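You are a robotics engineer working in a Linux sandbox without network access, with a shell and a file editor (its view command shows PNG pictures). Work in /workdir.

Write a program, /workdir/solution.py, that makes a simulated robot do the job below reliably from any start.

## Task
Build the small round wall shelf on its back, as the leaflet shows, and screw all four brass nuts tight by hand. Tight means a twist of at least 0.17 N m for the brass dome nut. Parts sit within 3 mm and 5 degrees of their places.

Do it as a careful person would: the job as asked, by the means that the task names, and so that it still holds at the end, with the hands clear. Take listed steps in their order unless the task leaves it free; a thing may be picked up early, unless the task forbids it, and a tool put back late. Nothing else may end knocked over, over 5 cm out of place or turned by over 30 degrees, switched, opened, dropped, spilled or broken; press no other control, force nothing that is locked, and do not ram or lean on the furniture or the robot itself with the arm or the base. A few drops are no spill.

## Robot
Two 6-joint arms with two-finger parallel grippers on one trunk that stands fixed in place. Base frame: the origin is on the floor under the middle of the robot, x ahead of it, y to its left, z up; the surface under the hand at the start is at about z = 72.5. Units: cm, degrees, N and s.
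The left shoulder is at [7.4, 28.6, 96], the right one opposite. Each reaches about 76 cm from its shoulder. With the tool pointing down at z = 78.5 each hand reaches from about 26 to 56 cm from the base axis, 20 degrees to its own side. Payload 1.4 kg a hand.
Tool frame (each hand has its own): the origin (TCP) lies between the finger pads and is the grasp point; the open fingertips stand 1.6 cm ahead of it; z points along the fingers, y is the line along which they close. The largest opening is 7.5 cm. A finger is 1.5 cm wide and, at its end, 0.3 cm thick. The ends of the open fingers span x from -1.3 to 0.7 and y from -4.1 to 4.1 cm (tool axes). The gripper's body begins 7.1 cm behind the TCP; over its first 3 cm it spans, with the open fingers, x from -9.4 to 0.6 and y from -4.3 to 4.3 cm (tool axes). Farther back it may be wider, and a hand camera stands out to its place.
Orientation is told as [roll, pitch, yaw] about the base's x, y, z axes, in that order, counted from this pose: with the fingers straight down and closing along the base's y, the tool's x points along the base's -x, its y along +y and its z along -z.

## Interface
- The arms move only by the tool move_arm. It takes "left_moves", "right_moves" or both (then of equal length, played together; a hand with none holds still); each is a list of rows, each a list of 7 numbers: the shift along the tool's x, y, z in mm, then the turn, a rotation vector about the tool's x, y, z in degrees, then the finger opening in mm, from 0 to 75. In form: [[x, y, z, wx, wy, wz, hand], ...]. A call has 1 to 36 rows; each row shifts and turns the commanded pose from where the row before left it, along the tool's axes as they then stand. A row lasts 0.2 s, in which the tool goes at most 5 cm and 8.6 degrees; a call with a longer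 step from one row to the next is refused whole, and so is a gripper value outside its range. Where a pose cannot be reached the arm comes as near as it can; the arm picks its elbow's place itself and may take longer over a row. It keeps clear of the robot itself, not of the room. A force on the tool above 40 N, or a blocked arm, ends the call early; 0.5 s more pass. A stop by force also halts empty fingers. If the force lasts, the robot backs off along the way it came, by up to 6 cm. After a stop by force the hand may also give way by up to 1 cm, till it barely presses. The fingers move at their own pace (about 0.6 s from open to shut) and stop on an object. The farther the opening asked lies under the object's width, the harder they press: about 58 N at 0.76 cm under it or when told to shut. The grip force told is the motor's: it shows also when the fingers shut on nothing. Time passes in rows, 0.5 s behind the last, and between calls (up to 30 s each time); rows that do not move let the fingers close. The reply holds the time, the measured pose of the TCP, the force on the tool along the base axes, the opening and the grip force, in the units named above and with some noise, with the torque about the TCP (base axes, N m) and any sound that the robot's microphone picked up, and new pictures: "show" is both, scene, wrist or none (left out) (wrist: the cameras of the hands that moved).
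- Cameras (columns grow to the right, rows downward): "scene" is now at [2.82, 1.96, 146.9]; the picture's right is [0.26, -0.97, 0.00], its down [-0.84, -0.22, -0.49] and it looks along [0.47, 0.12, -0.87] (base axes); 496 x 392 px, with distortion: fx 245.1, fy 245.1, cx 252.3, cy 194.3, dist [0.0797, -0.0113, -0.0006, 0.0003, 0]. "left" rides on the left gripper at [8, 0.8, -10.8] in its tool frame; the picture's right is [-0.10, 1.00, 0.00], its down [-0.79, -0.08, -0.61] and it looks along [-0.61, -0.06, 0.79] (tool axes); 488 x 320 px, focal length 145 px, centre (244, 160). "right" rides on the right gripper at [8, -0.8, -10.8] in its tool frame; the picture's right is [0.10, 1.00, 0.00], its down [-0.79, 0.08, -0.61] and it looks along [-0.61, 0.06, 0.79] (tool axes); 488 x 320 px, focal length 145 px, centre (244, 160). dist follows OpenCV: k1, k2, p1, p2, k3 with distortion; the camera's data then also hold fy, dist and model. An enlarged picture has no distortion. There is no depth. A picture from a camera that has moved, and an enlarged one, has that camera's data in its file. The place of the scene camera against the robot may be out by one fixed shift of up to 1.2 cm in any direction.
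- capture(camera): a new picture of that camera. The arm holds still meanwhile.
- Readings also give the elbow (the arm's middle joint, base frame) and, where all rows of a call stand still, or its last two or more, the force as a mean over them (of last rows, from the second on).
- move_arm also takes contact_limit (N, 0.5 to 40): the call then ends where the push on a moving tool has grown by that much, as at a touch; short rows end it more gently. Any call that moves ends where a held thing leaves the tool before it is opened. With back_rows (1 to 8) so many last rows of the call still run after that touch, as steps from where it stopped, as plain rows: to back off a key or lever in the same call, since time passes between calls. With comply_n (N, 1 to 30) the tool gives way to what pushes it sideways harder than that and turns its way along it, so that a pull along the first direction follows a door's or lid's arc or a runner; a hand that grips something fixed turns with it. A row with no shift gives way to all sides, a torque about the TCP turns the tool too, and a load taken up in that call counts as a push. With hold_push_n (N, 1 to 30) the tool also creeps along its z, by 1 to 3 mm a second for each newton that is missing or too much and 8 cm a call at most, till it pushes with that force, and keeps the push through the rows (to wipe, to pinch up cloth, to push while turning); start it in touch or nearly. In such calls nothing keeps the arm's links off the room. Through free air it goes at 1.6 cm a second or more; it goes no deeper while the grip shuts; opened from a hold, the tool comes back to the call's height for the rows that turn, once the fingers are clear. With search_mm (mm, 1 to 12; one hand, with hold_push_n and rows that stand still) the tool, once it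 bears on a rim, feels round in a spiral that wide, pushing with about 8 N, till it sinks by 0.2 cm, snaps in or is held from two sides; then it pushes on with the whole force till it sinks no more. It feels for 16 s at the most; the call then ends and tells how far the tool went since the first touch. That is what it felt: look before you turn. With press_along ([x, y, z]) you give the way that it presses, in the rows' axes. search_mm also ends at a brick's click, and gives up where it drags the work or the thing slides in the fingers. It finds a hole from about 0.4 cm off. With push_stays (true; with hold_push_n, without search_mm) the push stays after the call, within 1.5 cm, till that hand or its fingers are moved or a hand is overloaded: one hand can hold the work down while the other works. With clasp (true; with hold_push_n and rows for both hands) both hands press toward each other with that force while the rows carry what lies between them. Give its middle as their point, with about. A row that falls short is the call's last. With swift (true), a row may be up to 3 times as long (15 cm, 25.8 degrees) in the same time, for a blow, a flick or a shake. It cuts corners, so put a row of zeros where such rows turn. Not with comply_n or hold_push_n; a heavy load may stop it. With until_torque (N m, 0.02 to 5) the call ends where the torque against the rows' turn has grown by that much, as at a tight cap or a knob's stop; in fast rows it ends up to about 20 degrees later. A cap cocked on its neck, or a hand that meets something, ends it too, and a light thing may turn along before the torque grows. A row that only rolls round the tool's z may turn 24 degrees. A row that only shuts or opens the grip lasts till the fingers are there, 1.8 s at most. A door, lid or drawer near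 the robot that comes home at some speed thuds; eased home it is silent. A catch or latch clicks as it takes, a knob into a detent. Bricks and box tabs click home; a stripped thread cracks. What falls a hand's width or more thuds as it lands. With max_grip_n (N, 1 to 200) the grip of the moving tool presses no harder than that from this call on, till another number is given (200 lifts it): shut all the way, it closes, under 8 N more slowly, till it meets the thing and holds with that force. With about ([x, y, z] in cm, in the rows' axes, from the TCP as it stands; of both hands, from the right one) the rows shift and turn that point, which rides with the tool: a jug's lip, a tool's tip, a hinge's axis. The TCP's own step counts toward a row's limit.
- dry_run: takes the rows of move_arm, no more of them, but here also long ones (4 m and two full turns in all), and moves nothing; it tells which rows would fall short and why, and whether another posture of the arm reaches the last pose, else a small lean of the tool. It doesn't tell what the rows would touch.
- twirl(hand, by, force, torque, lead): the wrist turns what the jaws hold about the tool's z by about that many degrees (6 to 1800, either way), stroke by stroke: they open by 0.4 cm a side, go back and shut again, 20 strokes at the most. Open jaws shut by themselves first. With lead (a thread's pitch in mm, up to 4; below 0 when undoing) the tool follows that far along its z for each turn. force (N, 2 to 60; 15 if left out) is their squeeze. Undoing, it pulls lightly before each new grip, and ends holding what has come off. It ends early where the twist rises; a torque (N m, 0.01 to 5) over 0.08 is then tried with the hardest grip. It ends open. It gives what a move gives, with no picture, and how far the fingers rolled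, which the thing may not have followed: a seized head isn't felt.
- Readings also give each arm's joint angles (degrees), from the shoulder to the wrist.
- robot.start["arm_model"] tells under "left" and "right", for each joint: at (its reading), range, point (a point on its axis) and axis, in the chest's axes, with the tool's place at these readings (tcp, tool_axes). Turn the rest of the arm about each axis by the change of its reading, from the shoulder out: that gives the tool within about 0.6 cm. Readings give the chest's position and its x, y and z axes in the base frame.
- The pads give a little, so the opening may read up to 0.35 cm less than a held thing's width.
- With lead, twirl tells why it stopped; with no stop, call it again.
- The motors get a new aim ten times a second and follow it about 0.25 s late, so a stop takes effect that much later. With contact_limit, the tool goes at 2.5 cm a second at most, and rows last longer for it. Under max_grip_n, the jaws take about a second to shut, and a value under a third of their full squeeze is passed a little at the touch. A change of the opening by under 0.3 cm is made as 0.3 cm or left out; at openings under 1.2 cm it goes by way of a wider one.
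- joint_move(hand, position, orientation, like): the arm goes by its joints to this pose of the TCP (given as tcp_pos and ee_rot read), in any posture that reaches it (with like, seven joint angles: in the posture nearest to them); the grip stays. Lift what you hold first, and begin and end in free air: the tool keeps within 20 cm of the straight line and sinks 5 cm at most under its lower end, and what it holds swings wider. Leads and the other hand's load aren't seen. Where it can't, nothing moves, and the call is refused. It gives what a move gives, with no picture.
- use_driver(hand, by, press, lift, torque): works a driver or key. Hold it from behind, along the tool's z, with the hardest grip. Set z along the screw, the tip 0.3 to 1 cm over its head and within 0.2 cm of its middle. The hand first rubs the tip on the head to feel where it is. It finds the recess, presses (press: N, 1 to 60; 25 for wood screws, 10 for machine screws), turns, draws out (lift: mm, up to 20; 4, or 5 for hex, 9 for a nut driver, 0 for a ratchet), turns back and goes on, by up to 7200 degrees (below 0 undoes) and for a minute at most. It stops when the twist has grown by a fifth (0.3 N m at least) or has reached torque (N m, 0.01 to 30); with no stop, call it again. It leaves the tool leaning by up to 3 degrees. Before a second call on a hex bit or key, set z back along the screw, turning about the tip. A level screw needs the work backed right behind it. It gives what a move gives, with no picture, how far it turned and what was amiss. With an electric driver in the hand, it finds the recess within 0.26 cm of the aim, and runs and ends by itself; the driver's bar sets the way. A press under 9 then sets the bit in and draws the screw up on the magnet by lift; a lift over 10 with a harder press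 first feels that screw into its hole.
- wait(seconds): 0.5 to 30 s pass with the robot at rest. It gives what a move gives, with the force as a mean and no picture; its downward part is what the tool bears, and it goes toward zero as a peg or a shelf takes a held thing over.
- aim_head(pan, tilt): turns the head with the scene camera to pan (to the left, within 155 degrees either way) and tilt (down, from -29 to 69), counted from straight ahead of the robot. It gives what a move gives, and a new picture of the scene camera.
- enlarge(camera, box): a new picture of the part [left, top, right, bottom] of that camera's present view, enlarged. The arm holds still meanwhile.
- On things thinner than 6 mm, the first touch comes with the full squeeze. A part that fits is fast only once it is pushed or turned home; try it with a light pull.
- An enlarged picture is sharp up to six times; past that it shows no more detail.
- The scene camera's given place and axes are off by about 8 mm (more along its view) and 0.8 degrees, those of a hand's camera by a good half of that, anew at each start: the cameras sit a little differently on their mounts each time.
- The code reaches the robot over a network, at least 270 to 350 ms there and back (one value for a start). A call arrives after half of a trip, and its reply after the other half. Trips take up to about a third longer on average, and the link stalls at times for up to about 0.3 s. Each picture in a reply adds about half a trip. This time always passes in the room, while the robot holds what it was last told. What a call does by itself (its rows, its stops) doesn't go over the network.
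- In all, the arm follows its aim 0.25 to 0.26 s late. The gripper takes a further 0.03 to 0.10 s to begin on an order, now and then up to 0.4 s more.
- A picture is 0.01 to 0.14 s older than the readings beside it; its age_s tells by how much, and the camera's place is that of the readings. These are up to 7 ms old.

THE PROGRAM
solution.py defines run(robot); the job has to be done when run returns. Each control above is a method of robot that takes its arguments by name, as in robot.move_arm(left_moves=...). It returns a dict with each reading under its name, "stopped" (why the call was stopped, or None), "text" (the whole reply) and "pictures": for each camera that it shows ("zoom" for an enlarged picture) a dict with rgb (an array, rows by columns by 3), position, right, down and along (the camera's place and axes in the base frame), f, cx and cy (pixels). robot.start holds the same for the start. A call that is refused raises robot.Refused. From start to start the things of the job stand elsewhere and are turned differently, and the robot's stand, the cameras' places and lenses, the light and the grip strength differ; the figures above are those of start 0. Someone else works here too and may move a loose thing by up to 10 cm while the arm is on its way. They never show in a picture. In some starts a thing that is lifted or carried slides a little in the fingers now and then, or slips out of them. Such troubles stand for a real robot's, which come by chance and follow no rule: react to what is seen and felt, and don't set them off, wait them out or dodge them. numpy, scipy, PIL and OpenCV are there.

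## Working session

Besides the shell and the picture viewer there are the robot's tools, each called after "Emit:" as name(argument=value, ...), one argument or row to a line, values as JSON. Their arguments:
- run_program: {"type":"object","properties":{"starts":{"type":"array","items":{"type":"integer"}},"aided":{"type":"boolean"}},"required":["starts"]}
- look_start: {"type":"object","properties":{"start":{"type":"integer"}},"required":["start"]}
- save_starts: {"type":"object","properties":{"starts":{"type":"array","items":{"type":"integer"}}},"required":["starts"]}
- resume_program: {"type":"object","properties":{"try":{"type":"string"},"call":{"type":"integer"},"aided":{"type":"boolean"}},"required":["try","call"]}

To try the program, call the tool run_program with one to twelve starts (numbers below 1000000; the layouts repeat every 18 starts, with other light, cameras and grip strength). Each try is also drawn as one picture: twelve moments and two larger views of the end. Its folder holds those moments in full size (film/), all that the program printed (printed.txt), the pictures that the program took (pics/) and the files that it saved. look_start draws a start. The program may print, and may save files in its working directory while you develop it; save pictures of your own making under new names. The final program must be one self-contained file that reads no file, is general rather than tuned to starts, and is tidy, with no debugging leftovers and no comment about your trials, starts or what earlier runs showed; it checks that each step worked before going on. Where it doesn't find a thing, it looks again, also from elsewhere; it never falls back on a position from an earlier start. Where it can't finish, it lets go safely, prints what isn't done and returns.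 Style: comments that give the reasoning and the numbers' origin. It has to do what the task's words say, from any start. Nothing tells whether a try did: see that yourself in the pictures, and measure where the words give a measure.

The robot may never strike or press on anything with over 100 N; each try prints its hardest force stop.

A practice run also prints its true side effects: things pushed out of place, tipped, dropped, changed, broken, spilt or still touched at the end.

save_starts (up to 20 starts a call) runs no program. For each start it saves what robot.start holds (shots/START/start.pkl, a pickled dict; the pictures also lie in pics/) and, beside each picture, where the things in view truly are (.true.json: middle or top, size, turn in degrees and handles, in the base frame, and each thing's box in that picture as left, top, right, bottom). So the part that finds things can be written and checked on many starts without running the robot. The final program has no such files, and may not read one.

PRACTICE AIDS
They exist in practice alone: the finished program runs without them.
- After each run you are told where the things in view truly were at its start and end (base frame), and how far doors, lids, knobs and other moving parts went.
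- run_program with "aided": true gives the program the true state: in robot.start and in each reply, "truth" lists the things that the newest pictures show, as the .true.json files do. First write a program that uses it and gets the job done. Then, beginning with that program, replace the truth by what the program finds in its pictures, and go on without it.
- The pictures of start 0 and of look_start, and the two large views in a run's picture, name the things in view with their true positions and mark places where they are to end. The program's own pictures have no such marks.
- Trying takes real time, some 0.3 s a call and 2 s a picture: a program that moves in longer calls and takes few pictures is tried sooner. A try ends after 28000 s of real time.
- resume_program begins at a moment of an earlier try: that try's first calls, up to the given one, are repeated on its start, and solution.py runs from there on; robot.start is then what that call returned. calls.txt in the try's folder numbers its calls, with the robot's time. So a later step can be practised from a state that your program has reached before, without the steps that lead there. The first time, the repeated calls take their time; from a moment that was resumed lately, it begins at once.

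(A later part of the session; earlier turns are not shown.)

```bash
cd /workdir; wc -l src/*.py dev/*.py; cat src/10_geometry.py
```

```text
   330 src/10_geometry.py
   360 src/20_vision.py
   350 src/30_arm.py
   250 src/40_cell.py
   258 src/45_small.py
   218 src/50_job.py
    26 dev/arm0.py
    32 dev/base.py
     9 dev/build.py
    14 dev/cal.py
    11 dev/cal2.py
    21 dev/cal3.py
    16 dev/col.py
    39 dev/fing.py
    76 dev/geo.py
    45 dev/geo2.py
    49 dev/geo3.py
    32 dev/geo4.py
    80 dev/harness.py
    26 dev/kin.py
     9 dev/lib.py
    12 dev/mont.py
    30 dev/p1.py
     8 dev/pm.py
    17 dev/reach.py
     7 dev/s1.py
     5 dev/s2.py
    10 dev/t1.py
    18 dev/t_plan.py
    10 dev/t_spots.py
    60 dev/vis0.py
  2428 total
"""Builds the small round wall shelf: two planks, four spacers, the front hoop, four nuts.

The holes are only 1.5 mm wider than the rods, while the arms are soft and their
readings are out by millimetres and degrees. So every fit is steered by sight:
edge models of the parts are fitted to enlarged pictures, which gives the parts'
places and the hands' true poses, and the joints are then nudged into line.

Units are cm and degrees. Poses are 4 x 4 matrices in the base frame. A twist is a
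shift (cm) and a turn (radians) about a pose's own origin, along the base's axes.
"""
import itertools

import cv2
import numpy as np
from scipy.spatial.transform import Rotation

X, Y, Z = np.eye(3)
DEG = np.pi / 180


class Trouble(Exception):
    """A step that cannot be finished."""


class Dropped(Trouble):
    """What a hand held has left it."""


def best_first(options, surcharge):
    """Yields (cost, option) pairs, cheapest first, working out the slow `surcharge` only as needed.

    A surcharge of None rules an option out.
    """
    ready = []
    for cost, option in sorted(options, key=lambda pair: pair[0]):
        while ready and ready[0][0] <= cost:
            yield ready.pop(0)
        extra = surcharge(option)
        if extra is not None:
            ready = sorted([*ready, (cost + extra, option)], key=lambda pair: pair[0])
    yield from ready


def cheapest(options, surcharge):
    return next(best_first(options, surcharge), (np.inf, None))


# ---------------------------------------------------------------- poses

def unit(v):
    return v / np.maximum(np.linalg.norm(v, axis=-1, keepdims=True), 1e-9)


def turn(vector):
    """The rotation matrix of a rotation vector in radians."""
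    return cv2.Rodrigues(np.asarray(vector, float))[0]


def turn_vector(R):
    return Rotation.from_matrix(R).as_rotvec()


def pose(position=(0, 0, 0), R=np.eye(3)):
    T = np.eye(4)
    T[:3, :3], T[:3, 3] = R, position
    return T


def inverse(T):
    return pose(-T[:3, :3].T @ T[:3, 3], T[:3, :3].T)


def apply(T, points):
    return np.asarray(points, float) @ T[:3, :3].T + T[:3, 3]


def twisted(T, twist):
    return pose(T[:3, 3] + twist[:3], turn(twist[3:]) @ T[:3, :3])


def twist_between(start, end):
    return np.r_[end[:3, 3] - start[:3, 3], turn_vector(end[:3, :3] @ start[:3, :3].T)]


def shifted(T, shift):
    return pose(T[:3, 3] + shift, T[:3, :3])


def heading(T):
    """The direction of a pose's x axis seen from above, in degrees."""
    return np.arctan2(T[1, 0], T[0, 0]) / DEG


def wrapped(degrees):
    return (degrees + 180) % 360 - 180


def upright(position, yaw=0.0):
    return pose(position, turn(Z * yaw * DEG))


def spread(shift, angle):
    """The covariance of a twist with these deviations (cm, degrees; one or three of each)."""
    return np.diag(np.r_[np.ones(3) * shift, np.ones(3) * angle * DEG] ** 2)


def sliding(shift, angle):
    """The covariance of a thing that may slide and turn on its level support."""
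    return spread([shift, shift, 1e-3], [1e-3, 1e-3, angle])


FINGERS_DOWN = np.diag([-1.0, 1.0, -1.0])


def hand_axes(yaw, lean):
    """Tool axes with the fingers leaning `lean` degrees from straight down toward `yaw`.

    The lean is about the closing line, so the pads stay upright and so does what they hold.
    """
    return turn(Z * yaw * DEG) @ turn(-Y * lean * DEG) @ FINGERS_DOWN


# ---------------------------------------------------------------- the parts' shapes
# Sizes as measured in pictures from many sides. A part's origin is the middle of its underside.

RING_OUTER, RING_INNER, HOOP_THICK = 15.44, 14.59, 0.82
BAR_X, BAR_HALF = (5.0, -7.0), 0.76             # the long bar and the short bar
ROD_Y, ROD_RADIUS, ROD_TOP = (11.2, 9.4), 0.29, 13.6
HOLE_RADIUS = 0.375
PLANK_HALF, PLANK_THICK, PLANK_HIGH = (13.1, 11.9), 1.39, 10.0
SPACER_RADIUS, SPACER_HIGH, SPACER_BORE = 0.805, 1.0, 0.355
NUT_RADIUS, NUT_SIDE, NUT_HIGH = 1.24, 1.24, 1.7
BOARD_HALF, BOARD_THICK = (17.0, 47.0), 0.9
BOARD_OFFSET = 4.0                              # from the back hoop's middle to the board's, toward the front hoop
FRONT_HOOP_REST = 1.77                          # height of the blocks under the front hoop
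# The blocks on the board, as (x, y, half length, half width, height): they hold the planks and bear the front hoop.
BLOCKS = ([(x, y + gap, 1.2, 0.5, 2.18) for x in (-6, 6) for y in (-25, -31.5) for gap in (-1.3, 1.3)]
          + [(x, y, 1.15, 1.15, FRONT_HOOP_REST) for x in BAR_X for y in (24, 36)])
TABLE_Z = 72.5                                  # from the robot's description
RODS = [(bar, side) for bar in (0, 1) for side in (-1, 1)]


def rod_foot(rod):
    bar, side = rod
    return np.array([BAR_X[bar], side * ROD_Y[bar], 0.0])


SAMPLE = 0.2    # spacing of the points along a modelled edge


def straight_edge(a, b, face_1, face_2, trim=0.12):
    """Edge points as rows of (point, tangent, one face's normal, the other's).

    A normal's length is its face's width: a face too thin to resolve blurs the edge.
    """
    a, b = np.asarray(a, float), np.asarray(b, float)
    length = np.linalg.norm(b - a)
    along = np.linspace(trim, length - trim, max(2, int(length / SAMPLE)))
    points = a + along[:, None] * unit(b - a)
    return np.stack(np.broadcast_arrays(points, unit(b - a), face_1, face_2), 1)


def round_edge(centre, radius, face_1, face_2):
    """A level circular edge; each face's normal is given as (outward, upward)."""
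    count = max(28, int(2 * np.pi * radius / SAMPLE))
    angle = (np.arange(count) + 0.5) * 2 * np.pi / count
    out = np.stack([np.cos(angle), np.sin(angle), 0 * angle], 1)
    return np.stack([centre + radius * out, np.cross(Z, out),
                     face_1[0] * out + face_1[1] * Z, face_2[0] * out + face_2[1] * Z], 1)


def box_edges(low, high):
    size, edges = np.subtract(high, low), []
    for k in range(3):
        i, j = (k + 1) % 3, (k + 2) % 3
        for side_i in (0, 1):
            for side_j in (0, 1):
                a = low + np.eye(3)[i] * size[i] * side_i + np.eye(3)[j] * size[j] * side_j
                edges.append(straight_edge(a, a + np.eye(3)[k] * size[k],
                                           np.eye(3)[i] * (2 * side_i - 1) * size[j],
                                           np.eye(3)[j] * (2 * side_j - 1) * size[i]))
    return edges


def box_solid(low, high, inset=0.03):
    """A convex solid as planes (A, b) with A p <= b inside; the inset spares its own edges."""
    return np.r_[np.eye(3), -np.eye(3)], np.r_[high, np.negative(low)] - inset


def post_solid(foot, radius, height):
    angle = np.arange(12) * np.pi / 6
    A = np.r_[np.stack([np.cos(angle), np.sin(angle), 0 * angle], 1), [Z, -Z]]
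    return A, A @ foot + np.r_[np.full(12, 0.93 * radius), height - 0.03, -0.03]


def placed(solid, T):
    A = solid[0] @ T[:3, :3].T
    return A, solid[1] + A @ T[:3, 3]


class Shape:
    """Fixed edges, upright cylinders (foot, radius, height) and the solids that hide things."""

    def __init__(self, edges, solids=(), posts=(), ring=False):
        self.edges, self.solids, self.posts, self.ring = np.concatenate(edges), solids, posts, ring

    def edges_from(self, eye):
        """All edges as seen from a point: a cylinder's outline moves with the eye."""
        edges = [self.edges]
        for foot, radius, height in self.posts:
            to_eye = (eye - foot) * [1, 1, 0]
            near = min(radius / max(np.linalg.norm(to_eye), 1e-3), 1.0)
            to_eye = unit(to_eye)
            for side in (-1, 1):
                a = foot + radius * (near * to_eye + side * np.sqrt(1 - near ** 2) * np.cross(Z, to_eye))
                edges.append(straight_edge(a, a + height * Z, 4 * radius * to_eye, -to_eye))
        return np.concatenate(edges)


def hoop_shape(holes):
    wide, edges, solids = RING_OUTER - RING_INNER, [], []
    for z, up in ((HOOP_THICK, wide), (0, -wide)):
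        edges.append(round_edge(z * Z, RING_OUTER, (0, up), (HOOP_THICK, 0)))
        inner = round_edge(z * Z, RING_INNER, (0, up), (-HOOP_THICK, 0))
        edges.append(inner[np.abs(inner[:, 0, :1] - BAR_X).min(1) > BAR_HALF + 0.2])
    for x in BAR_X:
        half = np.sqrt(RING_INNER ** 2 - (abs(x) + BAR_HALF) ** 2)
        low, high = np.array([x - BAR_HALF, -half, 0]), np.array([x + BAR_HALF, half, HOOP_THICK])
        edges += box_edges(low, high)[4:8]      # the four that run along the bar
        solids.append(box_solid(low, high))
    if holes:
        edges += [round_edge(rod_foot(rod) + HOOP_THICK * Z, HOLE_RADIUS, (0, 1), (0, 1)) for rod in RODS]
    return Shape(edges, solids, ring=True)


def rod_shape(rod):
    foot = rod_foot(rod) + HOOP_THICK * Z
    height = ROD_TOP - HOOP_THICK
    return Shape([round_edge(foot + (height - 0.06) * Z, ROD_RADIUS - 0.03, (0, 1), (0, 1))],
                 [post_solid(foot, ROD_RADIUS, height - 0.06)], [(foot, ROD_RADIUS, height)])


def plank_shape(bar):
    """The plank runs along its own y, as it does on the hoop."""
    high = np.array([PLANK_THICK / 2, PLANK_HALF[bar], PLANK_HIGH])
    low = high * [-1, -1, 0]
    holes = [round_edge([0, side * ROD_Y[bar], PLANK_HIGH], HOLE_RADIUS, (0, 1), (0, 1)) for side in (-1, 1)]
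    return Shape(box_edges(low, high) + holes, [box_solid(low, high)])


def spacer_shape():
    wall, foot, edges = SPACER_RADIUS - SPACER_BORE, np.zeros(3), []
    for centre, up in ((SPACER_HIGH * Z, 1), (foot, -1)):
        edges += [round_edge(centre, SPACER_RADIUS, (0, up * wall), (SPACER_HIGH, 0)),
                  round_edge(centre, SPACER_BORE, (0, up), (0, up))]
    return Shape(edges, [post_solid(foot, SPACER_RADIUS, SPACER_HIGH)], [(foot, SPACER_RADIUS, SPACER_HIGH)])


def nut_shape():
    """The nut's twelve flats are taken as round; its dome only hides things."""
    foot = np.zeros(3)
    return Shape([round_edge(NUT_SIDE * Z, NUT_RADIUS, (0.3, 0.95), (NUT_SIDE, 0)),
                  round_edge(foot, NUT_RADIUS, (0, -1), (NUT_SIDE, 0))],
                 [post_solid(foot, NUT_RADIUS, NUT_SIDE), post_solid(foot, 0.8, NUT_HIGH - 0.08)],
                 [(foot, NUT_RADIUS, NUT_SIDE)])


# The small parts: shape, radius and height of the side that the fingers hold.
SMALL = {"spacer": (spacer_shape(), SPACER_RADIUS, SPACER_HIGH), "nut": (nut_shape(), NUT_RADIUS, NUT_SIDE)}


def blocks_shape():
    corners = [(np.array([x - dx, y - dy, 0]), np.array([x + dx, y + dy, height])) for x, y, dx, dy, height in BLOCKS]
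    return Shape([edge for box in corners for edge in box_edges(*box)], [box_solid(*box) for box in corners])


def board_shape():
    """The job board; its origin is the middle of its top face."""
    high = np.r_[BOARD_HALF, 0.0]
    return Shape(box_edges(-high - BOARD_THICK * Z, high), [box_solid(-high - BOARD_THICK * Z, high)])


# A finger's outline as its hand camera sees it: (tool x, distance out from the pad, tool z).
FINGER = np.array([[0.6, 0, 1.65], [-0.44, 0, 1.68], [-1.68, 0, 0.4], [-3.7, 0.08, -2.8],
                   [0.6, 0.3, 1.57], [0.58, 0.78, -1.04], [0.56, 2.16, -4.3]])
FINGER_LINES = ((0, 1), (1, 2), (2, 3), (4, 5), (5, 6), (0, 4))
FINGERTIP = 1.65    # how far the fingers reach past the TCP


def fingers_shape(width):
    corners = [(FINGER + Y * width / 2) * [1, side, 1] for side in (-1, 1)]
    toward_camera = np.array([3.0, 0, -4.0])
    return Shape([straight_edge(c[a], c[b], toward_camera, toward_camera, 0.08)
                  for c in corners for a, b in FINGER_LINES])


def gripper_solids(width):
    """The fingers, the gripper's body and its motor, a little oversize, in the tool's frame."""
    solids = [box_solid([-9.6, -6.6, -11.5], [0.9, 6.6, -6.0]), box_solid([-8, -3.6, -22], [-0.8, 3.6, -11])]
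    for side in (-1, 1):
        for z_low, z_high, thick, flare in ((-1.0, 1.85, 0.95, 0.18), (-7.0, -1.0, 0.95, 0.43)):
            A = np.array([X, Z, -Z, -side * Y, [0, side, flare], [-1, 0, 0.62]])
            solids.append((A, np.array([0.72, z_high, -z_low, 0.06 - width / 2,
                                        width / 2 + thick - flare, 2.05])))
    return solids


TIP_POINTS = 16     # so many of the gripper's points belong to the fingers' ends, and come first


def gripper_points(width, camera):
    """Points over the outside of the fingers, the gripper and its camera, in the tool's frame."""
    tip = [[0.6, 0.3, 1.65], [-0.45, 0.3, 1.65], [0.6, 0, 1.65], [-0.45, 0, 1.65], [0.6, 0.55, 0.3],
           [-1.7, 0.55, 0.4], [0.6, 0.8, -1], [-2.6, 0.8, -1]]
    root = [[0.6, 1.5, -2.7], [-3.7, 1.5, -2.8], [0.6, 2.2, -4.3], [-3, 2.2, -4.3], [-6, 2.2, -4.3],
            [0.6, 2.2, -6], [-4, 2.2, -6], [-8.5, 2.2, -6]]
    fingers = [(np.array(part) + Y * width / 2) * [1, side, 1] for part in (tip, root) for side in (-1, 1)]
    body = [[x, y, z] for x in (-9.4, -7, -4.4, -2, 0.6) for y in np.linspace(-5, 5, 9) for z in (-7.1, -9, -11)]
    motor = [[-4.4 + 3.6 * np.cos(a), 3.6 * np.sin(a), z] for a in np.arange(8) * np.pi / 4 for z in (-14, -19, -24)]
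    cube = [apply(camera, [x, y, z]) for x in (-1.4, 0, 1.4) for y in (-1.4, 0, 1.4) for z in (-2.6, -1.2, 0.2)]
    return np.concatenate([*fingers, body, motor, cube])


def clearance(points, solids):
    """How far the nearest of the points is from the nearest of the solids (never overrated)."""
    return min((points @ A.T - b).max(1).min() for A, b in solids)


# The plate that carries both arms, as the head camera shows it.
PLATE = box_solid([-20, -42, 86], [15.8, 42, 89.5])
```

```bash
cd /workdir; cat src/30_arm.py
```

```text
# ---------------------------------------------------------------- the arms
# Each joint is a spring between its command and its reading, with dry friction. All
# figures are per joint, shoulder to wrist, from watching the joints follow commands.

STIFFNESS = np.array([80, 80, 80, 5.2, 5.2, 5.2]) * DEG     # N m a degree
DEAD_BAND = np.array([0.4, 1.5, 0.95, 0.75, 0.65, 0.68])    # degrees that a moving joint trails
PULSE_FLOOR = np.array([0.9, 2.9, 1.85, 1.25, 1.1, 1.2])    # a one-row pulse under this moves nothing
PULSE_GAIN = np.array([0.4, 0.9, 0.9, 0.4, 0.4, 0.4])       # degrees moved for each degree beyond it
WIND_UP = np.array([0.68, 0.14, 0.14, 0.13, 0.15, 0.07])    # share of the lag that the link trails its motor
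ELBOW_STRAIGHT = 13.8
WRIST, WRIST_REACH = np.array([-4.4, 0, -20]), 59   # the wrist in the tool's frame, and a bound on its reach
ROW_SHIFT, ROW_TURN = 4.8, 8.3      # just under the limits for a row


def joint_turns(axes, degrees):
    return Rotation.from_rotvec(axes * (degrees * DEG)[:, None]).as_matrix()


class Arm:
    """One arm: its kinematics, what the pictures taught about its errors, and its moves."""

    JOINTS = [0, 1, 3, 4, 5, 6]     # the readings list a seventh joint, which is locked

    def __init__(self, robot, side):
        self.robot, self.side = robot, side
        start = robot.start
        model, chest = start["arm_model"][side], np.array(start["chest position"])
        self.at, self.limits = np.array(model["at"])[self.JOINTS], np.array(model["range"])[self.JOINTS]
        self.pivots, self.axes = np.array(model["point"])[self.JOINTS] + chest, unit(np.array(model["axis"])[self.JOINTS])
        self.home = pose(model["tcp"] + chest, Rotation.from_matrix(np.transpose(model["tool_axes"])).as_matrix())
        self.opening, self.held, self.held_width = 7.5, None, 0.0
        self.load = None                                # (weight in N, its middle in the tool's frame)
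        self.bias = np.zeros(6)                         # the middle of each dead band, as found
        self.band, self.floor = DEAD_BAND.copy(), PULSE_FLOOR.copy()
        self.q = self.command = self.at
        count = self.error_terms(self.at).shape[1]
        self.error, self.error_cov = np.zeros(count), np.eye(count)
        self.tool = Frame(self.home)
        self.read(start)
        self.view = start["pictures"][side]
        mount = inverse(self.read_pose(start)) @ camera_pose(self.view)
        self.camera = Frame(mount, spread(0.45, 0.6), self.tool)

    # ---- kinematics

    def chain(self, q):
        """The tool's pose at these joint readings, with a point on each joint's axis and the axis."""
        R, shift, points, axes = np.eye(3), np.zeros(3), [], []
        for point, axis, step in zip(self.pivots, self.axes, joint_turns(self.axes, q - self.at)):
            points.append(R @ point + shift)
            axes.append(R @ axis)
            R, shift = R @ step, shift + R @ (point - step @ point)
        return pose(shift, R) @ self.home, np.array(points), np.array(axes)

    def jacobian(self, q, at=None):
        """The twist at a point (the TCP if none is given) for a degree of each joint."""
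        T, points, axes = self.chain(q)
        return np.r_[np.cross(axes, (T[:3, 3] if at is None else at) - points).T, axes.T] * DEG

    def load_torque(self, q):
        if self.load is None:
            return np.zeros(6)
        weight, middle = self.load
        return self.jacobian(q, apply(self.chain(q)[0], middle))[2] / DEG / 100 * weight

    def error_terms(self, q):
        """The ways in which the true tool may differ from the read one, each scaled to its usual size."""
        T, points, axes = self.chain(q)
        J, R = self.jacobian(q), T[:3, :3]
        # Masses (kg) of elbow, wrist and hand, and how many joints carry each.
        masses = ((points[2], 1.0, 2), (points[3], 1.0, 3), (apply(T, [-4, 0, -10]), 0.8, 6))
        torque = self.load_torque(q) + sum(
            0.1 * mass * np.cross(axes, at - points)[:, 2] * (np.arange(6) < joints) for at, mass, joints in masses)
        base = np.block([[np.eye(3), np.cross(np.eye(3), T[:3, 3] - points[0]).T * DEG], [0 * R, np.eye(3) * DEG]])
        return np.hstack([
            J * 0.12,                                               # what holds only near this posture
            J * 1.5,                                                # zero errors
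            J * torque * [0, 0.15, 0.3, 0.8, 0.8, 0.5],             # sag
            J * np.sin(q * DEG) * 0.8, J * np.cos(q * DEG) * 0.8,   # errors that vary round the turn
            np.block([[R * 0.25, 0 * R], [0 * R, R * 0.6 * DEG]]),  # the gripper's seat
            base * [0.9, 0.9, 0.5, 0.6, 0.6, 0.8]])                 # the arm's stand, as the head sees it

    def predict(self, q):
        """Where the tool truly is at these readings, as far as is known."""
        return twisted(self.chain(q)[0], self.error_terms(q) @ self.error)

    def may_reach(self, T):
        return np.linalg.norm(apply(T, WRIST) - self.pivots[1]) < WRIST_REACH

    def solve(self, T, seed=None):
        """The readings that put the tool at T, or None if it cannot get there with some room to spare."""
        if not self.may_reach(T):
            return None
        if seed is None:
            to_goal = apply(T, WRIST) - self.pivots[0]
            seed = np.array([np.arctan2(to_goal[1], to_goal[0]) / DEG * self.axes[0, 2], 30, 75, 55, 90, 0])
        low, high = self.limits[:, 0] + 3, self.limits[:, 1] - 3
        low[2] = ELBOW_STRAIGHT + 12
        q, scale = np.clip(seed, low, high), np.array([1, 1, 1, 20, 20, 20])
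        for count in range(30):
            if count % 4 == 0:
                offset = self.error_terms(q) @ self.error
            miss = twist_between(twisted(self.chain(q)[0], offset), T) * scale
            if np.linalg.norm(miss) < 0.01 and count % 4 == 0:
                return q
            J = self.jacobian(q) * scale[:, None]
            step = np.linalg.solve(J.T @ J + 2e-5 * np.eye(6), J.T @ miss)
            q = np.clip(q + step / max(1, abs(step).max() / 20), low, high)
        return None

    # ---- readings

    def read_pose(self, reply):
        R = Rotation.from_euler("xyz", reply[self.side + "_ee_rot"], degrees=True).as_matrix()
        return pose(reply[self.side + "_tcp_pos"], R @ FINGERS_DOWN)

    def read(self, reply):
        # The angles come in tenths of a degree; the pose, in tenths of a millimetre, sharpens them.
        q = np.array(reply[self.side + "_joint angles"])[self.JOINTS]
        scale = 1 / np.array([0.012, 0.012, 0.012, 0.04 * DEG, 0.04 * DEG, 0.04 * DEG])
        miss = twist_between(self.chain(q)[0], self.read_pose(reply))
        q = q + np.linalg.lstsq(np.r_[self.jacobian(q) * scale[:, None], np.eye(6) / 0.04],
                                np.r_[miss * scale, np.zeros(6)], rcond=None)[0]
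        # What was learnt about this one posture fades as the joints move on.
        moved = np.linalg.norm(q - self.q)
        keep = np.ones(len(self.error))
        keep[:6] = np.exp(-moved / 30 - 0.04 * min(moved / 0.1, 1))
        self.error = self.error * keep
        self.error_cov = self.error_cov * np.outer(keep, keep) + np.diag(1 - keep ** 2)
        self.q, self.width = q, reply[self.side + "_width"]
        self.moment = np.array(reply[self.side + "_moment"])
        self.update_tool()

    def update_tool(self):
        terms = self.error_terms(self.q)
        self.tool.local = self.predict(self.q)
        self.tool.cov = terms @ self.error_cov @ terms.T

    def doubt(self, factor):
        self.error_cov = self.error_cov * factor

    def learn(self):
        """Takes a fit of the tool's frame into the error model (a Kalman update)."""
        terms = self.error_terms(self.q)
        expected = terms @ self.error_cov @ terms.T
        gain = self.error_cov @ terms.T @ np.linalg.inv(expected)
        self.error = self.error + gain @ (twist_between(self.chain(self.q)[0], self.tool.local) - terms @ self.error)
        self.error_cov = self.error_cov - gain @ (expected - self.tool.cov) @ gain.T

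    def bearing(self, point):
        """The direction from the shoulder to a point, in degrees, and how far it is on the level."""
        x, y, _ = point - self.pivots[0]
        return np.arctan2(y, x) / DEG, np.hypot(x, y)

    def strain(self, poses):
        """A cost for working at these poses, from how near the joints come to their ends; None if out of reach."""
        q, cost = None, 0
        for T in poses:
            q = self.solve(T, q)
            if q is None:
                return None
            room = np.minimum(q - self.limits[:, 0], self.limits[:, 1] - q)
            cost = max(cost, max(0, 55 - q[2]) + 2 * (14 - room).clip(0).sum())
        return cost

    def solids(self):
        """The arm's links and gripper, a little oversize."""
        _, points, _ = self.chain(self.q)
        joints = [*points[1:4], apply(self.tool.T, [-4.4, 0, -12])]
        solids = [placed(solid, self.tool.T) for solid in gripper_solids(self.width)]
        for a, b in zip(joints, joints[1:]):
            along = unit(b - a)
            across = unit(np.cross(along, [0.1, 1, 0.1]))
            box = box_solid([-5, -5, -5], [5, 5, np.linalg.norm(b - a) + 3])
            solids.append(placed(box, pose(a, np.transpose([np.cross(across, along), across, along]))))
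        return solids

    def points(self, width=None):
        """Points over the hand and what it holds, in the tool's frame."""
        points = gripper_points(self.width if width is None else width, self.camera.local)
        if self.held is not None:
            points = np.r_[points, apply(self.held.local, self.held.shape.edges[::9, 0])]
        return points

    # ---- moves

    def resting(self, q):
        """The command under which the joints rest at q in the middle of their dead bands."""
        return q + self.bias + self.load_torque(q) / STIFFNESS

    def play(self, commands, **options):
        """Sends joint commands as rows, one each, or more where a step is too long for one."""
        rows, T = [], self.chain(self.command)[0]
        for command in commands:
            command = np.clip(command, self.limits[:, 0] + 0.3, self.limits[:, 1] - 0.3)
            step = twist_between(T, self.chain(command)[0])
            count = 1 + int(1.02 * max(np.linalg.norm(step[:3]) / ROW_SHIFT, np.linalg.norm(step[3:]) / DEG / ROW_TURN))
            for between in np.linspace(self.command, command, count + 1)[1:]:
                following = self.chain(between)[0]
                local = inverse(T) @ following
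                rows.append([*(local[:3, 3] * 10).tolist(), *(turn_vector(local[:3, :3]) / DEG).tolist(), self.opening * 10])
                T = following
            self.command = command
        for first in range(0, len(rows), 36):
            reply = self.robot.move_arm(**{self.side + "_moves": rows[first:first + 36]}, **options)
            self.read(reply)
            done = not reply["stopped"] and "out of reach" not in reply["text"]
            if not done:
                note('STOPPED', reply["stopped"], reply["text"][:300])  #D
                self.lost_command()
            if self.held is not None and self.width < self.held_width / 2:
                raise Dropped("a part slipped out of the fingers")
            if not done:
                return False
        return True

    def lost_command(self):
        """After a stop the robot commands about the pose that it reads; the bias takes up the rest."""
        self.command = self.q

    def jump(self, q):
        """Goes to a posture through free air. The goal is absolute, so the command is known afterwards."""
        T = self.chain(q)[0]
        angles = Rotation.from_matrix(T[:3, :3] @ FINGERS_DOWN).as_euler("xyz", degrees=True)
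        reply = self.robot.joint_move(hand=self.side, position=T[:3, 3].tolist(), orientation=angles.tolist(),
                                      like=np.insert(q, 2, 0).tolist())
        self.command = q
        self.read(reply)

    def follow(self, path, free=True, **options):
        """Runs through postures, one a row, leading each joint by its friction, and comes to rest.

        In `free` air, whatever a joint falls short by is taken into its bias.
        """
        path = np.array([self.q, *path])
        ahead = path[np.minimum(np.arange(1, len(path)) + 1, len(path) - 1)] - path[:-1]
        way = np.where(abs(ahead) > 0.01, np.sign(ahead), 0) * (np.ptp(path, axis=0) > 0.15)
        commands = [self.resting(q) + self.band * w for q, w in zip(path[1:], way)]
        done = self.play(commands + commands[-1:] * 3 + [self.resting(path[-1])], **options)
        dlog(self, path, way[-1], commands[-1], free)  #D
        if done and free:
            short = np.clip(path[-1] - self.q, -1.5, 1.5)
            self.bias += 0.55 * short
            self.band = np.clip(self.band + 0.12 * short * way[-1], 0.6 * DEAD_BAND, 1.8 * DEAD_BAND)
        return done

    def ramp(self, start, end, speed=3.0):
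        """Postures from one to another, about `speed` cm or twice as many degrees a row, easing in at the end."""
        step = twist_between(self.chain(start)[0], self.chain(end)[0])
        length = max(np.linalg.norm(step[:3]), np.linalg.norm(step[3:]) / DEG / 2, abs(end - start).max() / 2)
        count = int(length / speed) + 2
        shares = np.r_[np.arange(1, count - 1), count - 1.3, count - 1] / (count - 1)
        return [start + share * (end - start) for share in shares]

    def line(self, T, speed=1.5, start=None):
        """Postures along a straight line of the tool to T, as far as it is in reach."""
        q = self.q if start is None else start
        begin, path = self.predict(q), []
        step = twist_between(begin, T)
        count = 1 + int(max(np.linalg.norm(step[:3]), np.linalg.norm(step[3:]) / DEG / 2) / speed)
        for k in range(1, count + 1):
            q = self.solve(twisted(begin, step * k / count), q)
            if q is None:
                break
            path.append(q)
        return path, len(path) == count

    def rise(self, q, height):
        """Postures that take the hand straight up till all of it is above a height; out of reach, on an arc."""
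        points = self.points()
        T = self.predict(q)
        lack = height - apply(T, points)[:, 2].min()
        path = [q] + (self.line(shifted(T, lack * Z), 2.0, q)[0] if lack > 0.3 else [])
        while apply(self.predict(path[-1]), points)[:, 2].min() < height - 0.4 and len(path) < 25:
            path.append(path[-1] - 2 * np.eye(6)[1])
        return path

    def pulse(self, step):
        """Moves joints by fractions of a degree: a command held would stick, then slip too far."""
        before, way = self.q, np.sign(step) * (abs(step) > 0.035)
        kick = way * (self.floor + abs(step) / PULSE_GAIN)
        self.play([self.resting(before), self.resting(before) + kick, self.resting(before + step * abs(way))])
        moved = (self.q - before) * way
        lack = np.where(moved > 0.05, (abs(step) - moved) / PULSE_GAIN, 0.25 + abs(step)).clip(-1, 1)
        self.bias += 0.45 * lack * way
        self.floor = np.clip(self.floor + 0.2 * lack * abs(way), 0.6 * PULSE_FLOOR, 1.8 * PULSE_FLOOR)

    def miss(self, T, at, gap=None):
        """The twist that a point of the tool lacks to be at T, and how the joints change it.

        With a `gap`, the tool is to stand that far above T, on the arc along which the
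        shoulder alone will lower it.
        """
        here = apply(self.tool.T, at)
        miss, J = np.r_[apply(T, at) - here, twist_between(self.tool.T, T)[3:]], self.jacobian(self.q, here)
        if gap is not None:
            along_arc = np.eye(6) - np.outer(J[:, 1] / J[2, 1] * [1, 1, 0, 1, 1, 1], np.eye(6)[2])
            miss, J = along_arc @ miss + gap * np.eye(6)[2], along_arc @ J
        return miss, J

    def settle(self, T, tolerance, at=np.zeros(3), gap=None, tries=7):
        """Steers by the readings till the tool is at T within a tolerance (three shifts, three turns).

        The wrist moves finely and the big joints in jumps, so as few of those as will do are used.
        """
        scale = 1 / (np.array(tolerance) * [1, 1, 1, DEG, DEG, DEG])
        for attempt in range(tries + 1):
            miss, J = self.miss(T, at, gap)
            miss, J = miss * scale, J * scale[:, None]
            note('   settle', miss / scale / [1, 1, 1, DEG, DEG, DEG])  #D
            if abs(miss).max() < 1 or attempt == tries:
                return abs(miss).max()
            for joints in ([3, 4, 5], [2, 3, 4, 5], [0, 2, 3, 4, 5], range(6)):
                step, part = np.zeros(6), J[:, joints]
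                step[joints] = np.linalg.solve(part.T @ part + 0.02 * np.eye(len(joints)), part.T @ miss)
                if abs(miss - J @ step).max() < 0.75:
                    break
            before = self.q  #D
            if abs(step).max() > 1.3:
                self.follow(self.ramp(self.q, self.q + step / max(1, abs(step).max() / 12)))
            else:
                self.pulse(step)
            note('      step', step, 'got', self.q - before)  #D

    def grip(self, part, width, weight, middle):
        """Shuts the fingers on a part that is so wide; returns whether they found it."""
        self.set_opening(0, 6)
        note('width', self.width)  #D
        if abs(self.width - width) > 0.4:      # the pads give by up to 0.35 cm
            return False
        part.attach(self.tool, spread([0.15, 0.15, 0.15], [1, 1, 1]))
        self.held, self.held_width, self.load = part, self.width, (weight, apply(part.local, middle))
        return True

    def let_go(self, opening):
        """Takes the strain off the joints, so that the hand does not spring away, and opens."""
        if self.held is not None:
            self.held.attach(None, spread(0.1, 1))
        self.load = self.held = None
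        self.play([self.resting(self.q)] * 2)
        self.set_opening(opening)

    def lift(self, height, speed=1.5):
        self.follow(self.line(shifted(self.tool.T, height * Z), speed)[0] or [self.q - 2 * np.eye(6)[1]])

    def set_opening(self, opening, rows=4, **options):
        self.opening = opening
        return self.play([self.command] * rows, **options)
```

```bash
cd /workdir; cat src/50_job.py; cat dev/s1.py
```

```text
# ---------------------------------------------------------------- the job

FRONT_SEAT = pose((HOOP_THICK + PLANK_HIGH + SPACER_HIGH) * Z)
HOOP_WEIGHT = 1.5
PLANK_WEIGHT = (1.7, 1.55)       # N, from how far the arm sags under each


class Job(Picker):

    def prepare(self):
        for arm in self.arms:
            arm.follow(arm.ramp(arm.q, PARKED, 4.0))
            arm.jump(PARKED)
            arm.bias[:] = 0
            if not self.calibrate_camera(arm):
                raise Trouble(f"the {arm.side} camera does not show its fingers")
        self.survey()
        for arm in self.arms:
            self.calibrate_arm(arm)

    def choose_grip(self, arm, part, seat, options, opening):
        """The cheapest of some hand poses, in a big part's frame, that serve both where it lies and at its seat.

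        Also returns how far short of the seat to let go: a hand that leans far would meet a rod.
        """
        def surcharge(option):
            grip, short = option
            poses = [shifted(self.hoop.T @ seat @ grip, lift * Z) for lift in (short, ROD_TOP + 0.7 - seat[2, 3])]
            if any(clearance(apply(T, points), others) < 0.6 for T in (part.T @ grip, *poses)):
                return None
            if clearance(apply(grip, points), part.shape.solids) < 0.7:
                return None
            strains = arm.strain([part.T @ grip]), arm.strain(poses)
            return None if None in strains else sum(strains)

        others, points = self.near_obstacles(part), gripper_points(opening, arm.camera.local)[TIP_POINTS:]
        cost, option = cheapest([(cost + 12 * short, (grip, short)) for cost, grip in options for short in (0, 0.8, 1.6)],
                                surcharge)
        if option is None:
            raise Trouble("no grip on a part is in reach")
        note('grip %.0f' % cost, option[1], option[0][:3, 3], option[0][:3, 2], arm.solve(part.T @ option[0]))  #D
        return option

    def plan_plank_grip(self, arm, bar):
        """The hand's pose in the plank's frame: as upright, as deep and as near the middle as reach allows."""
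        options = []
        for lean in range(10, 76, 5):
            # The gripper's body has to stay above the plank's edge.
            depth = min(2.2, 7.1 * np.cos(lean * DEG) - 0.6 * np.sin(lean * DEG) - 1.4)
            options += [(lean + 3 * offset - 8 * depth, pose([0, -offset, PLANK_HIGH - depth], hand_axes(90, lean)))
                        for offset in (0, 2, 4, 6, 8)]
        return self.choose_grip(arm, self.planks[bar], pose([BAR_X[bar], 0, HOOP_THICK]), options, 3.5)

    def take_plank(self, arm, bar):
        plank = self.planks[bar]
        # A plank is the same either way round: its own y is taken to point away from the arm.
        if (plank.T[:3, 3] - arm.pivots[0]) @ plank.T[:3, 1] < 0:
            plank.local = plank.local @ upright(np.zeros(3), 180)
        arm.opening = 4.5
        grip = pose([0, -2, PLANK_HIGH], hand_axes(90, 25))
        for height in (9.0, 4.7):
            if height < 9:
                grip, short = self.plan_plank_grip(arm, bar)
            self.travel(arm, arm.solve(shifted(plank.T @ grip, height * Z)))
            plank.cov = sliding(0.05, 0.1)
            self.look(arm, [self.photo(arm, outline_points(*self.planks, self.hoop), 1)], [plank])
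        arm.settle(shifted(plank.T @ grip, 4.7 * Z), (0.4, 0.4, 0.6, 2, 2, 2))
        arm.follow(arm.line(plank.T @ grip)[0])
        self.look(arm, [self.photo(arm, outline_points(plank), 1)], [plank])
        arm.settle(plank.T @ grip, (0.15, 0.15, 0.3, 0.7, 0.7, 0.7))
        arm.grip(plank, PLANK_THICK, PLANK_WEIGHT[bar], PLANK_HIGH / 2 * Z)
        self.look(arm, [self.photo(arm, outline_points(plank), 1)], [plank])
        note('grip is', twist_between(inverse(grip), plank.local) / [1, 1, 1, DEG, DEG, DEG])  #D
        arm.lift(4, 0.8)
        return short

    def watch(self, arm, part, coarse=False):
        """Where the held part is against the hoop, from the hand's camera and the head's."""
        part.cov = part.cov + spread([0.03, 0.01, 0.03], [0.1, 0.2, 0.1])
        self.hoop.cov = self.hoop.cov + sliding(0.02, 0.05)
        points = outline_points(part, self.hoop)
        if isinstance(part, SmallPart):
            pictures = [self.photo(arm, [part.centre - Z], 4.5), self.photo(None, [part.centre], 1)]
            pictures += [self.photo(arm, points, 1)] if coarse else []
        else:
            pictures = [self.photo(arm, points, 1), self.photo(None, points, 1)]
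        return self.look(arm, pictures, [part, self.hoop], coarse=coarse)

    def entry(self, part, seat):
        """The hand's pose that has the held part over its seat with its underside level with the rods' tips."""
        return self.hoop.T @ shifted(seat, (ROD_TOP - seat[2, 3]) * Z) @ inverse(part.local)

    def bring_over(self, arm, part, seat):
        above = arm.solve(shifted(self.entry(part, seat), 0.7 * Z))
        self.travel(arm, above - 2 * np.eye(6)[1])
        part.cov = part.cov + spread([0.1, 0.05, 0.1], [0.5, 0.7, 0.5])
        self.watch(arm, part, True)
        # A rock of every joint both ways finds the middles of their dead bands under this load.
        above = arm.solve(shifted(self.entry(part, seat), 0.7 * Z), arm.q) - 1.2 * np.eye(6)[1]
        rock = 1.5 * np.array([1, -1, -1, -1, 1, 1])
        for goal in (above + rock, above):
            arm.follow(arm.ramp(arm.q, goal))

    def dip(self, arm, part, seat, tolerance, depth):
        """Lines the part up just above the rods and lowers it by the shoulder alone; returns how far it went on."""
        for _ in range(5):
            arm.settle(self.entry(part, seat), tolerance, part.local[:3, 3], gap=0.45)
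            self.watch(arm, part)
            if arm.settle(self.entry(part, seat), tolerance, part.local[:3, 3], gap=0.45, tries=0) < 1.4:
                break
        note('pre', arm.miss(self.entry(part, seat), part.local[:3, 3], 0.45)[0] / [1, 1, 1, DEG, DEG, DEG], 'bias', arm.bias)  #D
        tips = BOARD_Z + ROD_TOP
        step = (tips - depth - part.T[2, 3]) / arm.jacobian(arm.q, part.T[:3, 3])[2, 1] * np.eye(6)[1]
        start = arm.q
        arm.follow([start + step * k / 4 for k in range(1, 5)], free=False)
        self.watch(arm, part)
        note('DIP', arm.q - start, 'rel', twist_between(self.entry(part, seat) @ part.local, part.T) / [1, 1, 1, DEG, DEG, DEG])  #D
        return tips - part.T[2, 3], start

    def put_on_rods(self, arm, part, seat, tolerance, short=0):
        self.bring_over(arm, part, seat)
        for _ in range(8):
            depth, start = self.dip(arm, part, seat, tolerance, 1.1)
            if depth > 0.35:
                break
            arm.follow(arm.ramp(arm.q, start), free=False)
        else:
            raise Trouble("it does not go on")
        way = ROD_TOP - seat[2, 3] - short
        for depth in [*np.arange(4.5, way - 2, 5.0), way + 0.3 * (short == 0), way + 0.6]:
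            arm.follow(arm.line(shifted(self.entry(part, seat), -depth * Z), 0.7)[0], free=False)
            self.hoop.cov = self.hoop.cov + sliding(0.1, 0.3)
            self.watch(arm, part, True)
            note('rel', twist_between(self.hoop.T @ seat, part.T) / [1, 1, 1, DEG, DEG, DEG], 'hoop', self.hoop.T[:3, 3], heading(self.hoop.T))  #D
            if part.T[2, 3] - BOARD_Z - seat[2, 3] < 0.2 + 1.4 * short:
                break

    def leave_on_hoop(self, arm, part, seat, opening):
        arm.let_go(opening)
        part.parent, part.local = self.hoop, seat
        if part not in self.things:
            self.things.append(part)

    def fit_plank(self, bar):
        arm, plank, seat = self.right, self.planks[bar], pose([BAR_X[bar], 0, HOOP_THICK])
        short = self.take_plank(arm, bar)
        self.put_on_rods(arm, plank, seat, (0.04, 0.04, 0.22, 0.8, 0.8, 0.2), short)
        self.leave_on_hoop(arm, plank, seat, 4.5)

    # ---- spacers

    def stances(self, arm, kind, rod, height, sweep):
        """For each lean that serves at a rod, a cost and the best yaw; `sweep` is the turn needed either way."""
        part = SmallPart(kind, self.hoop.T @ pose(rod_foot(rod) + height * Z))
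        outward = arm.bearing(part.centre)[0]
        points, found = gripper_points(2 * part.radius + 2 * FINGER_PLAY, arm.camera.local), {}
        for lean in range(0, max(LEANS) + 1, 5):
            for yaw in outward + np.array([0, -20, 20, -40, 40]):
                poses = [small_grip(part, part.centre + lift * Z, yaw + k, lean)
                         for lift, k in ((ROD_TOP + 1 - height, 0), (0, -sweep), (0, sweep))]
                strain = arm.strain(poses) if all(clearance(apply(T, points), [PLATE]) > 2 for T in poses) else None
                if strain is not None:
                    cost = strain + abs(lean - 20) / 2 + abs(yaw - outward) / 4
                    found[lean] = min(found.get(lean, (cost, yaw)), (cost, yaw))
        best = min((cost for cost, _ in found.values()), default=0)
        return {lean: item for lean, item in found.items() if item[0] < best + 15}

    def fetch_for_rod(self, kind, rod, height, sweep=0):
        """Picks up a part for a rod; returns the arm, the part and its seat on the hoop."""
        arm = self.nearest_arm(apply(self.hoop.T, [0, 40 * rod[1], 0]))
        stances = self.stances(arm, kind, rod, height, sweep)
        note('stances', arm.side, rod, {k: (round(c), round(y)) for k, (c, y) in stances.items()})  #D
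        if not stances:
            raise Trouble("a rod is out of reach")
        grip = self.fetch(arm, kind, {lean: cost for lean, (cost, _) in stances.items()})
        # The part is round, so its seat is turned to suit the arm.
        turned = hand_axes(stances[grip.lean][1], grip.lean) @ grip.part.local[:3, :3]
        return arm, grip.part, upright(rod_foot(rod) + height * Z, heading(turned) - heading(self.hoop.T))

    def fit_spacer(self, rod):
        arm, spacer, seat = self.fetch_for_rod("spacer", rod, HOOP_THICK + PLANK_HIGH)
        self.put_on_rods(arm, spacer, seat, (0.035, 0.035, 0.22, 2, 2, 8))
        self.leave_on_hoop(arm, spacer, seat, 2 * (SPACER_RADIUS + FINGER_PLAY))

    # ---- the front hoop

    def plan_hoop_grip(self, arm):
        """The hand's pose in the front hoop's frame: across a bar, clear of the blocks under it."""
        options = []
        for x, y, yaw, lean in itertools.product(BAR_X, (0, -2.5, 2.5), (-90, 90), range(-10, 36, 5)):
            R = hand_axes(yaw, lean)
            options.append((abs(x) + 3 * abs(y) + abs(lean - 15) / 2,
                            pose([x, y, -0.45] - R @ [0.08 + lean / 120, 0, FINGERTIP], R)))
        return self.choose_grip(arm, self.front, FRONT_SEAT, options, 4.0)

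    def fit_front_hoop(self):
        arm, front = self.nearest_arm(self.front.T[:3, 3]), self.front
        arm.opening = 4.0
        for height in (9.0, 3.5):
            grip, _ = self.plan_hoop_grip(arm)
            self.travel(arm, arm.solve(shifted(front.T @ grip, height * Z)))
            front.cov = sliding(0.05, 0.1)
            self.look(arm, [self.photo(arm, outline_points(front), 1)], [front])
        arm.settle(shifted(front.T @ grip, 3.5 * Z), (0.4, 0.4, 0.6, 2, 2, 2))
        arm.follow(arm.line(front.T @ grip)[0])
        self.look(arm, [self.photo(arm, outline_points(front), 1)], [front])
        arm.settle(front.T @ grip, (0.15, 0.25, 0.2, 0.7, 0.7, 0.7))
        arm.grip(front, 2 * BAR_HALF, HOOP_WEIGHT, np.zeros(3))
        self.look(arm, [self.photo(arm, outline_points(front), 1)], [front])
        note('grip is', twist_between(inverse(grip), front.local) / [1, 1, 1, DEG, DEG, DEG])  #D
        arm.lift(4, 0.8)
        front.cov = spread(0.1, 1.5)
        self.look(arm, [self.photo(arm, outline_points(front), 1), self.photo(None, outline_points(front), 1)], [front])
        note('grip is', twist_between(inverse(grip), front.local) / [1, 1, 1, DEG, DEG, DEG], 'bias', arm.bias)  #D
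        self.put_on_rods(arm, front, FRONT_SEAT, (0.04, 0.04, 0.22, 0.6, 0.6, 0.2))
        self.leave_on_hoop(arm, front, FRONT_SEAT, 4.0)
def dev_run(robot, j):
    j = Job(robot); j.prepare(); checkpoint(j, 'survey')
    j.fit_plank(0); checkpoint(j, 'long'); j.fit_plank(1); checkpoint(j, 'short')
    for rod in ((0,-1),(1,-1),(0,1),(1,1)):
        j.fit_spacer(rod); checkpoint(j, 'spacer %s' % (rod,))
    j.fit_front_hoop(); checkpoint(j, 'front')
    j.park(j.left); j.photo(None, outline_points(j.hoop, j.front)); checkpoint(j, 'parked')
```

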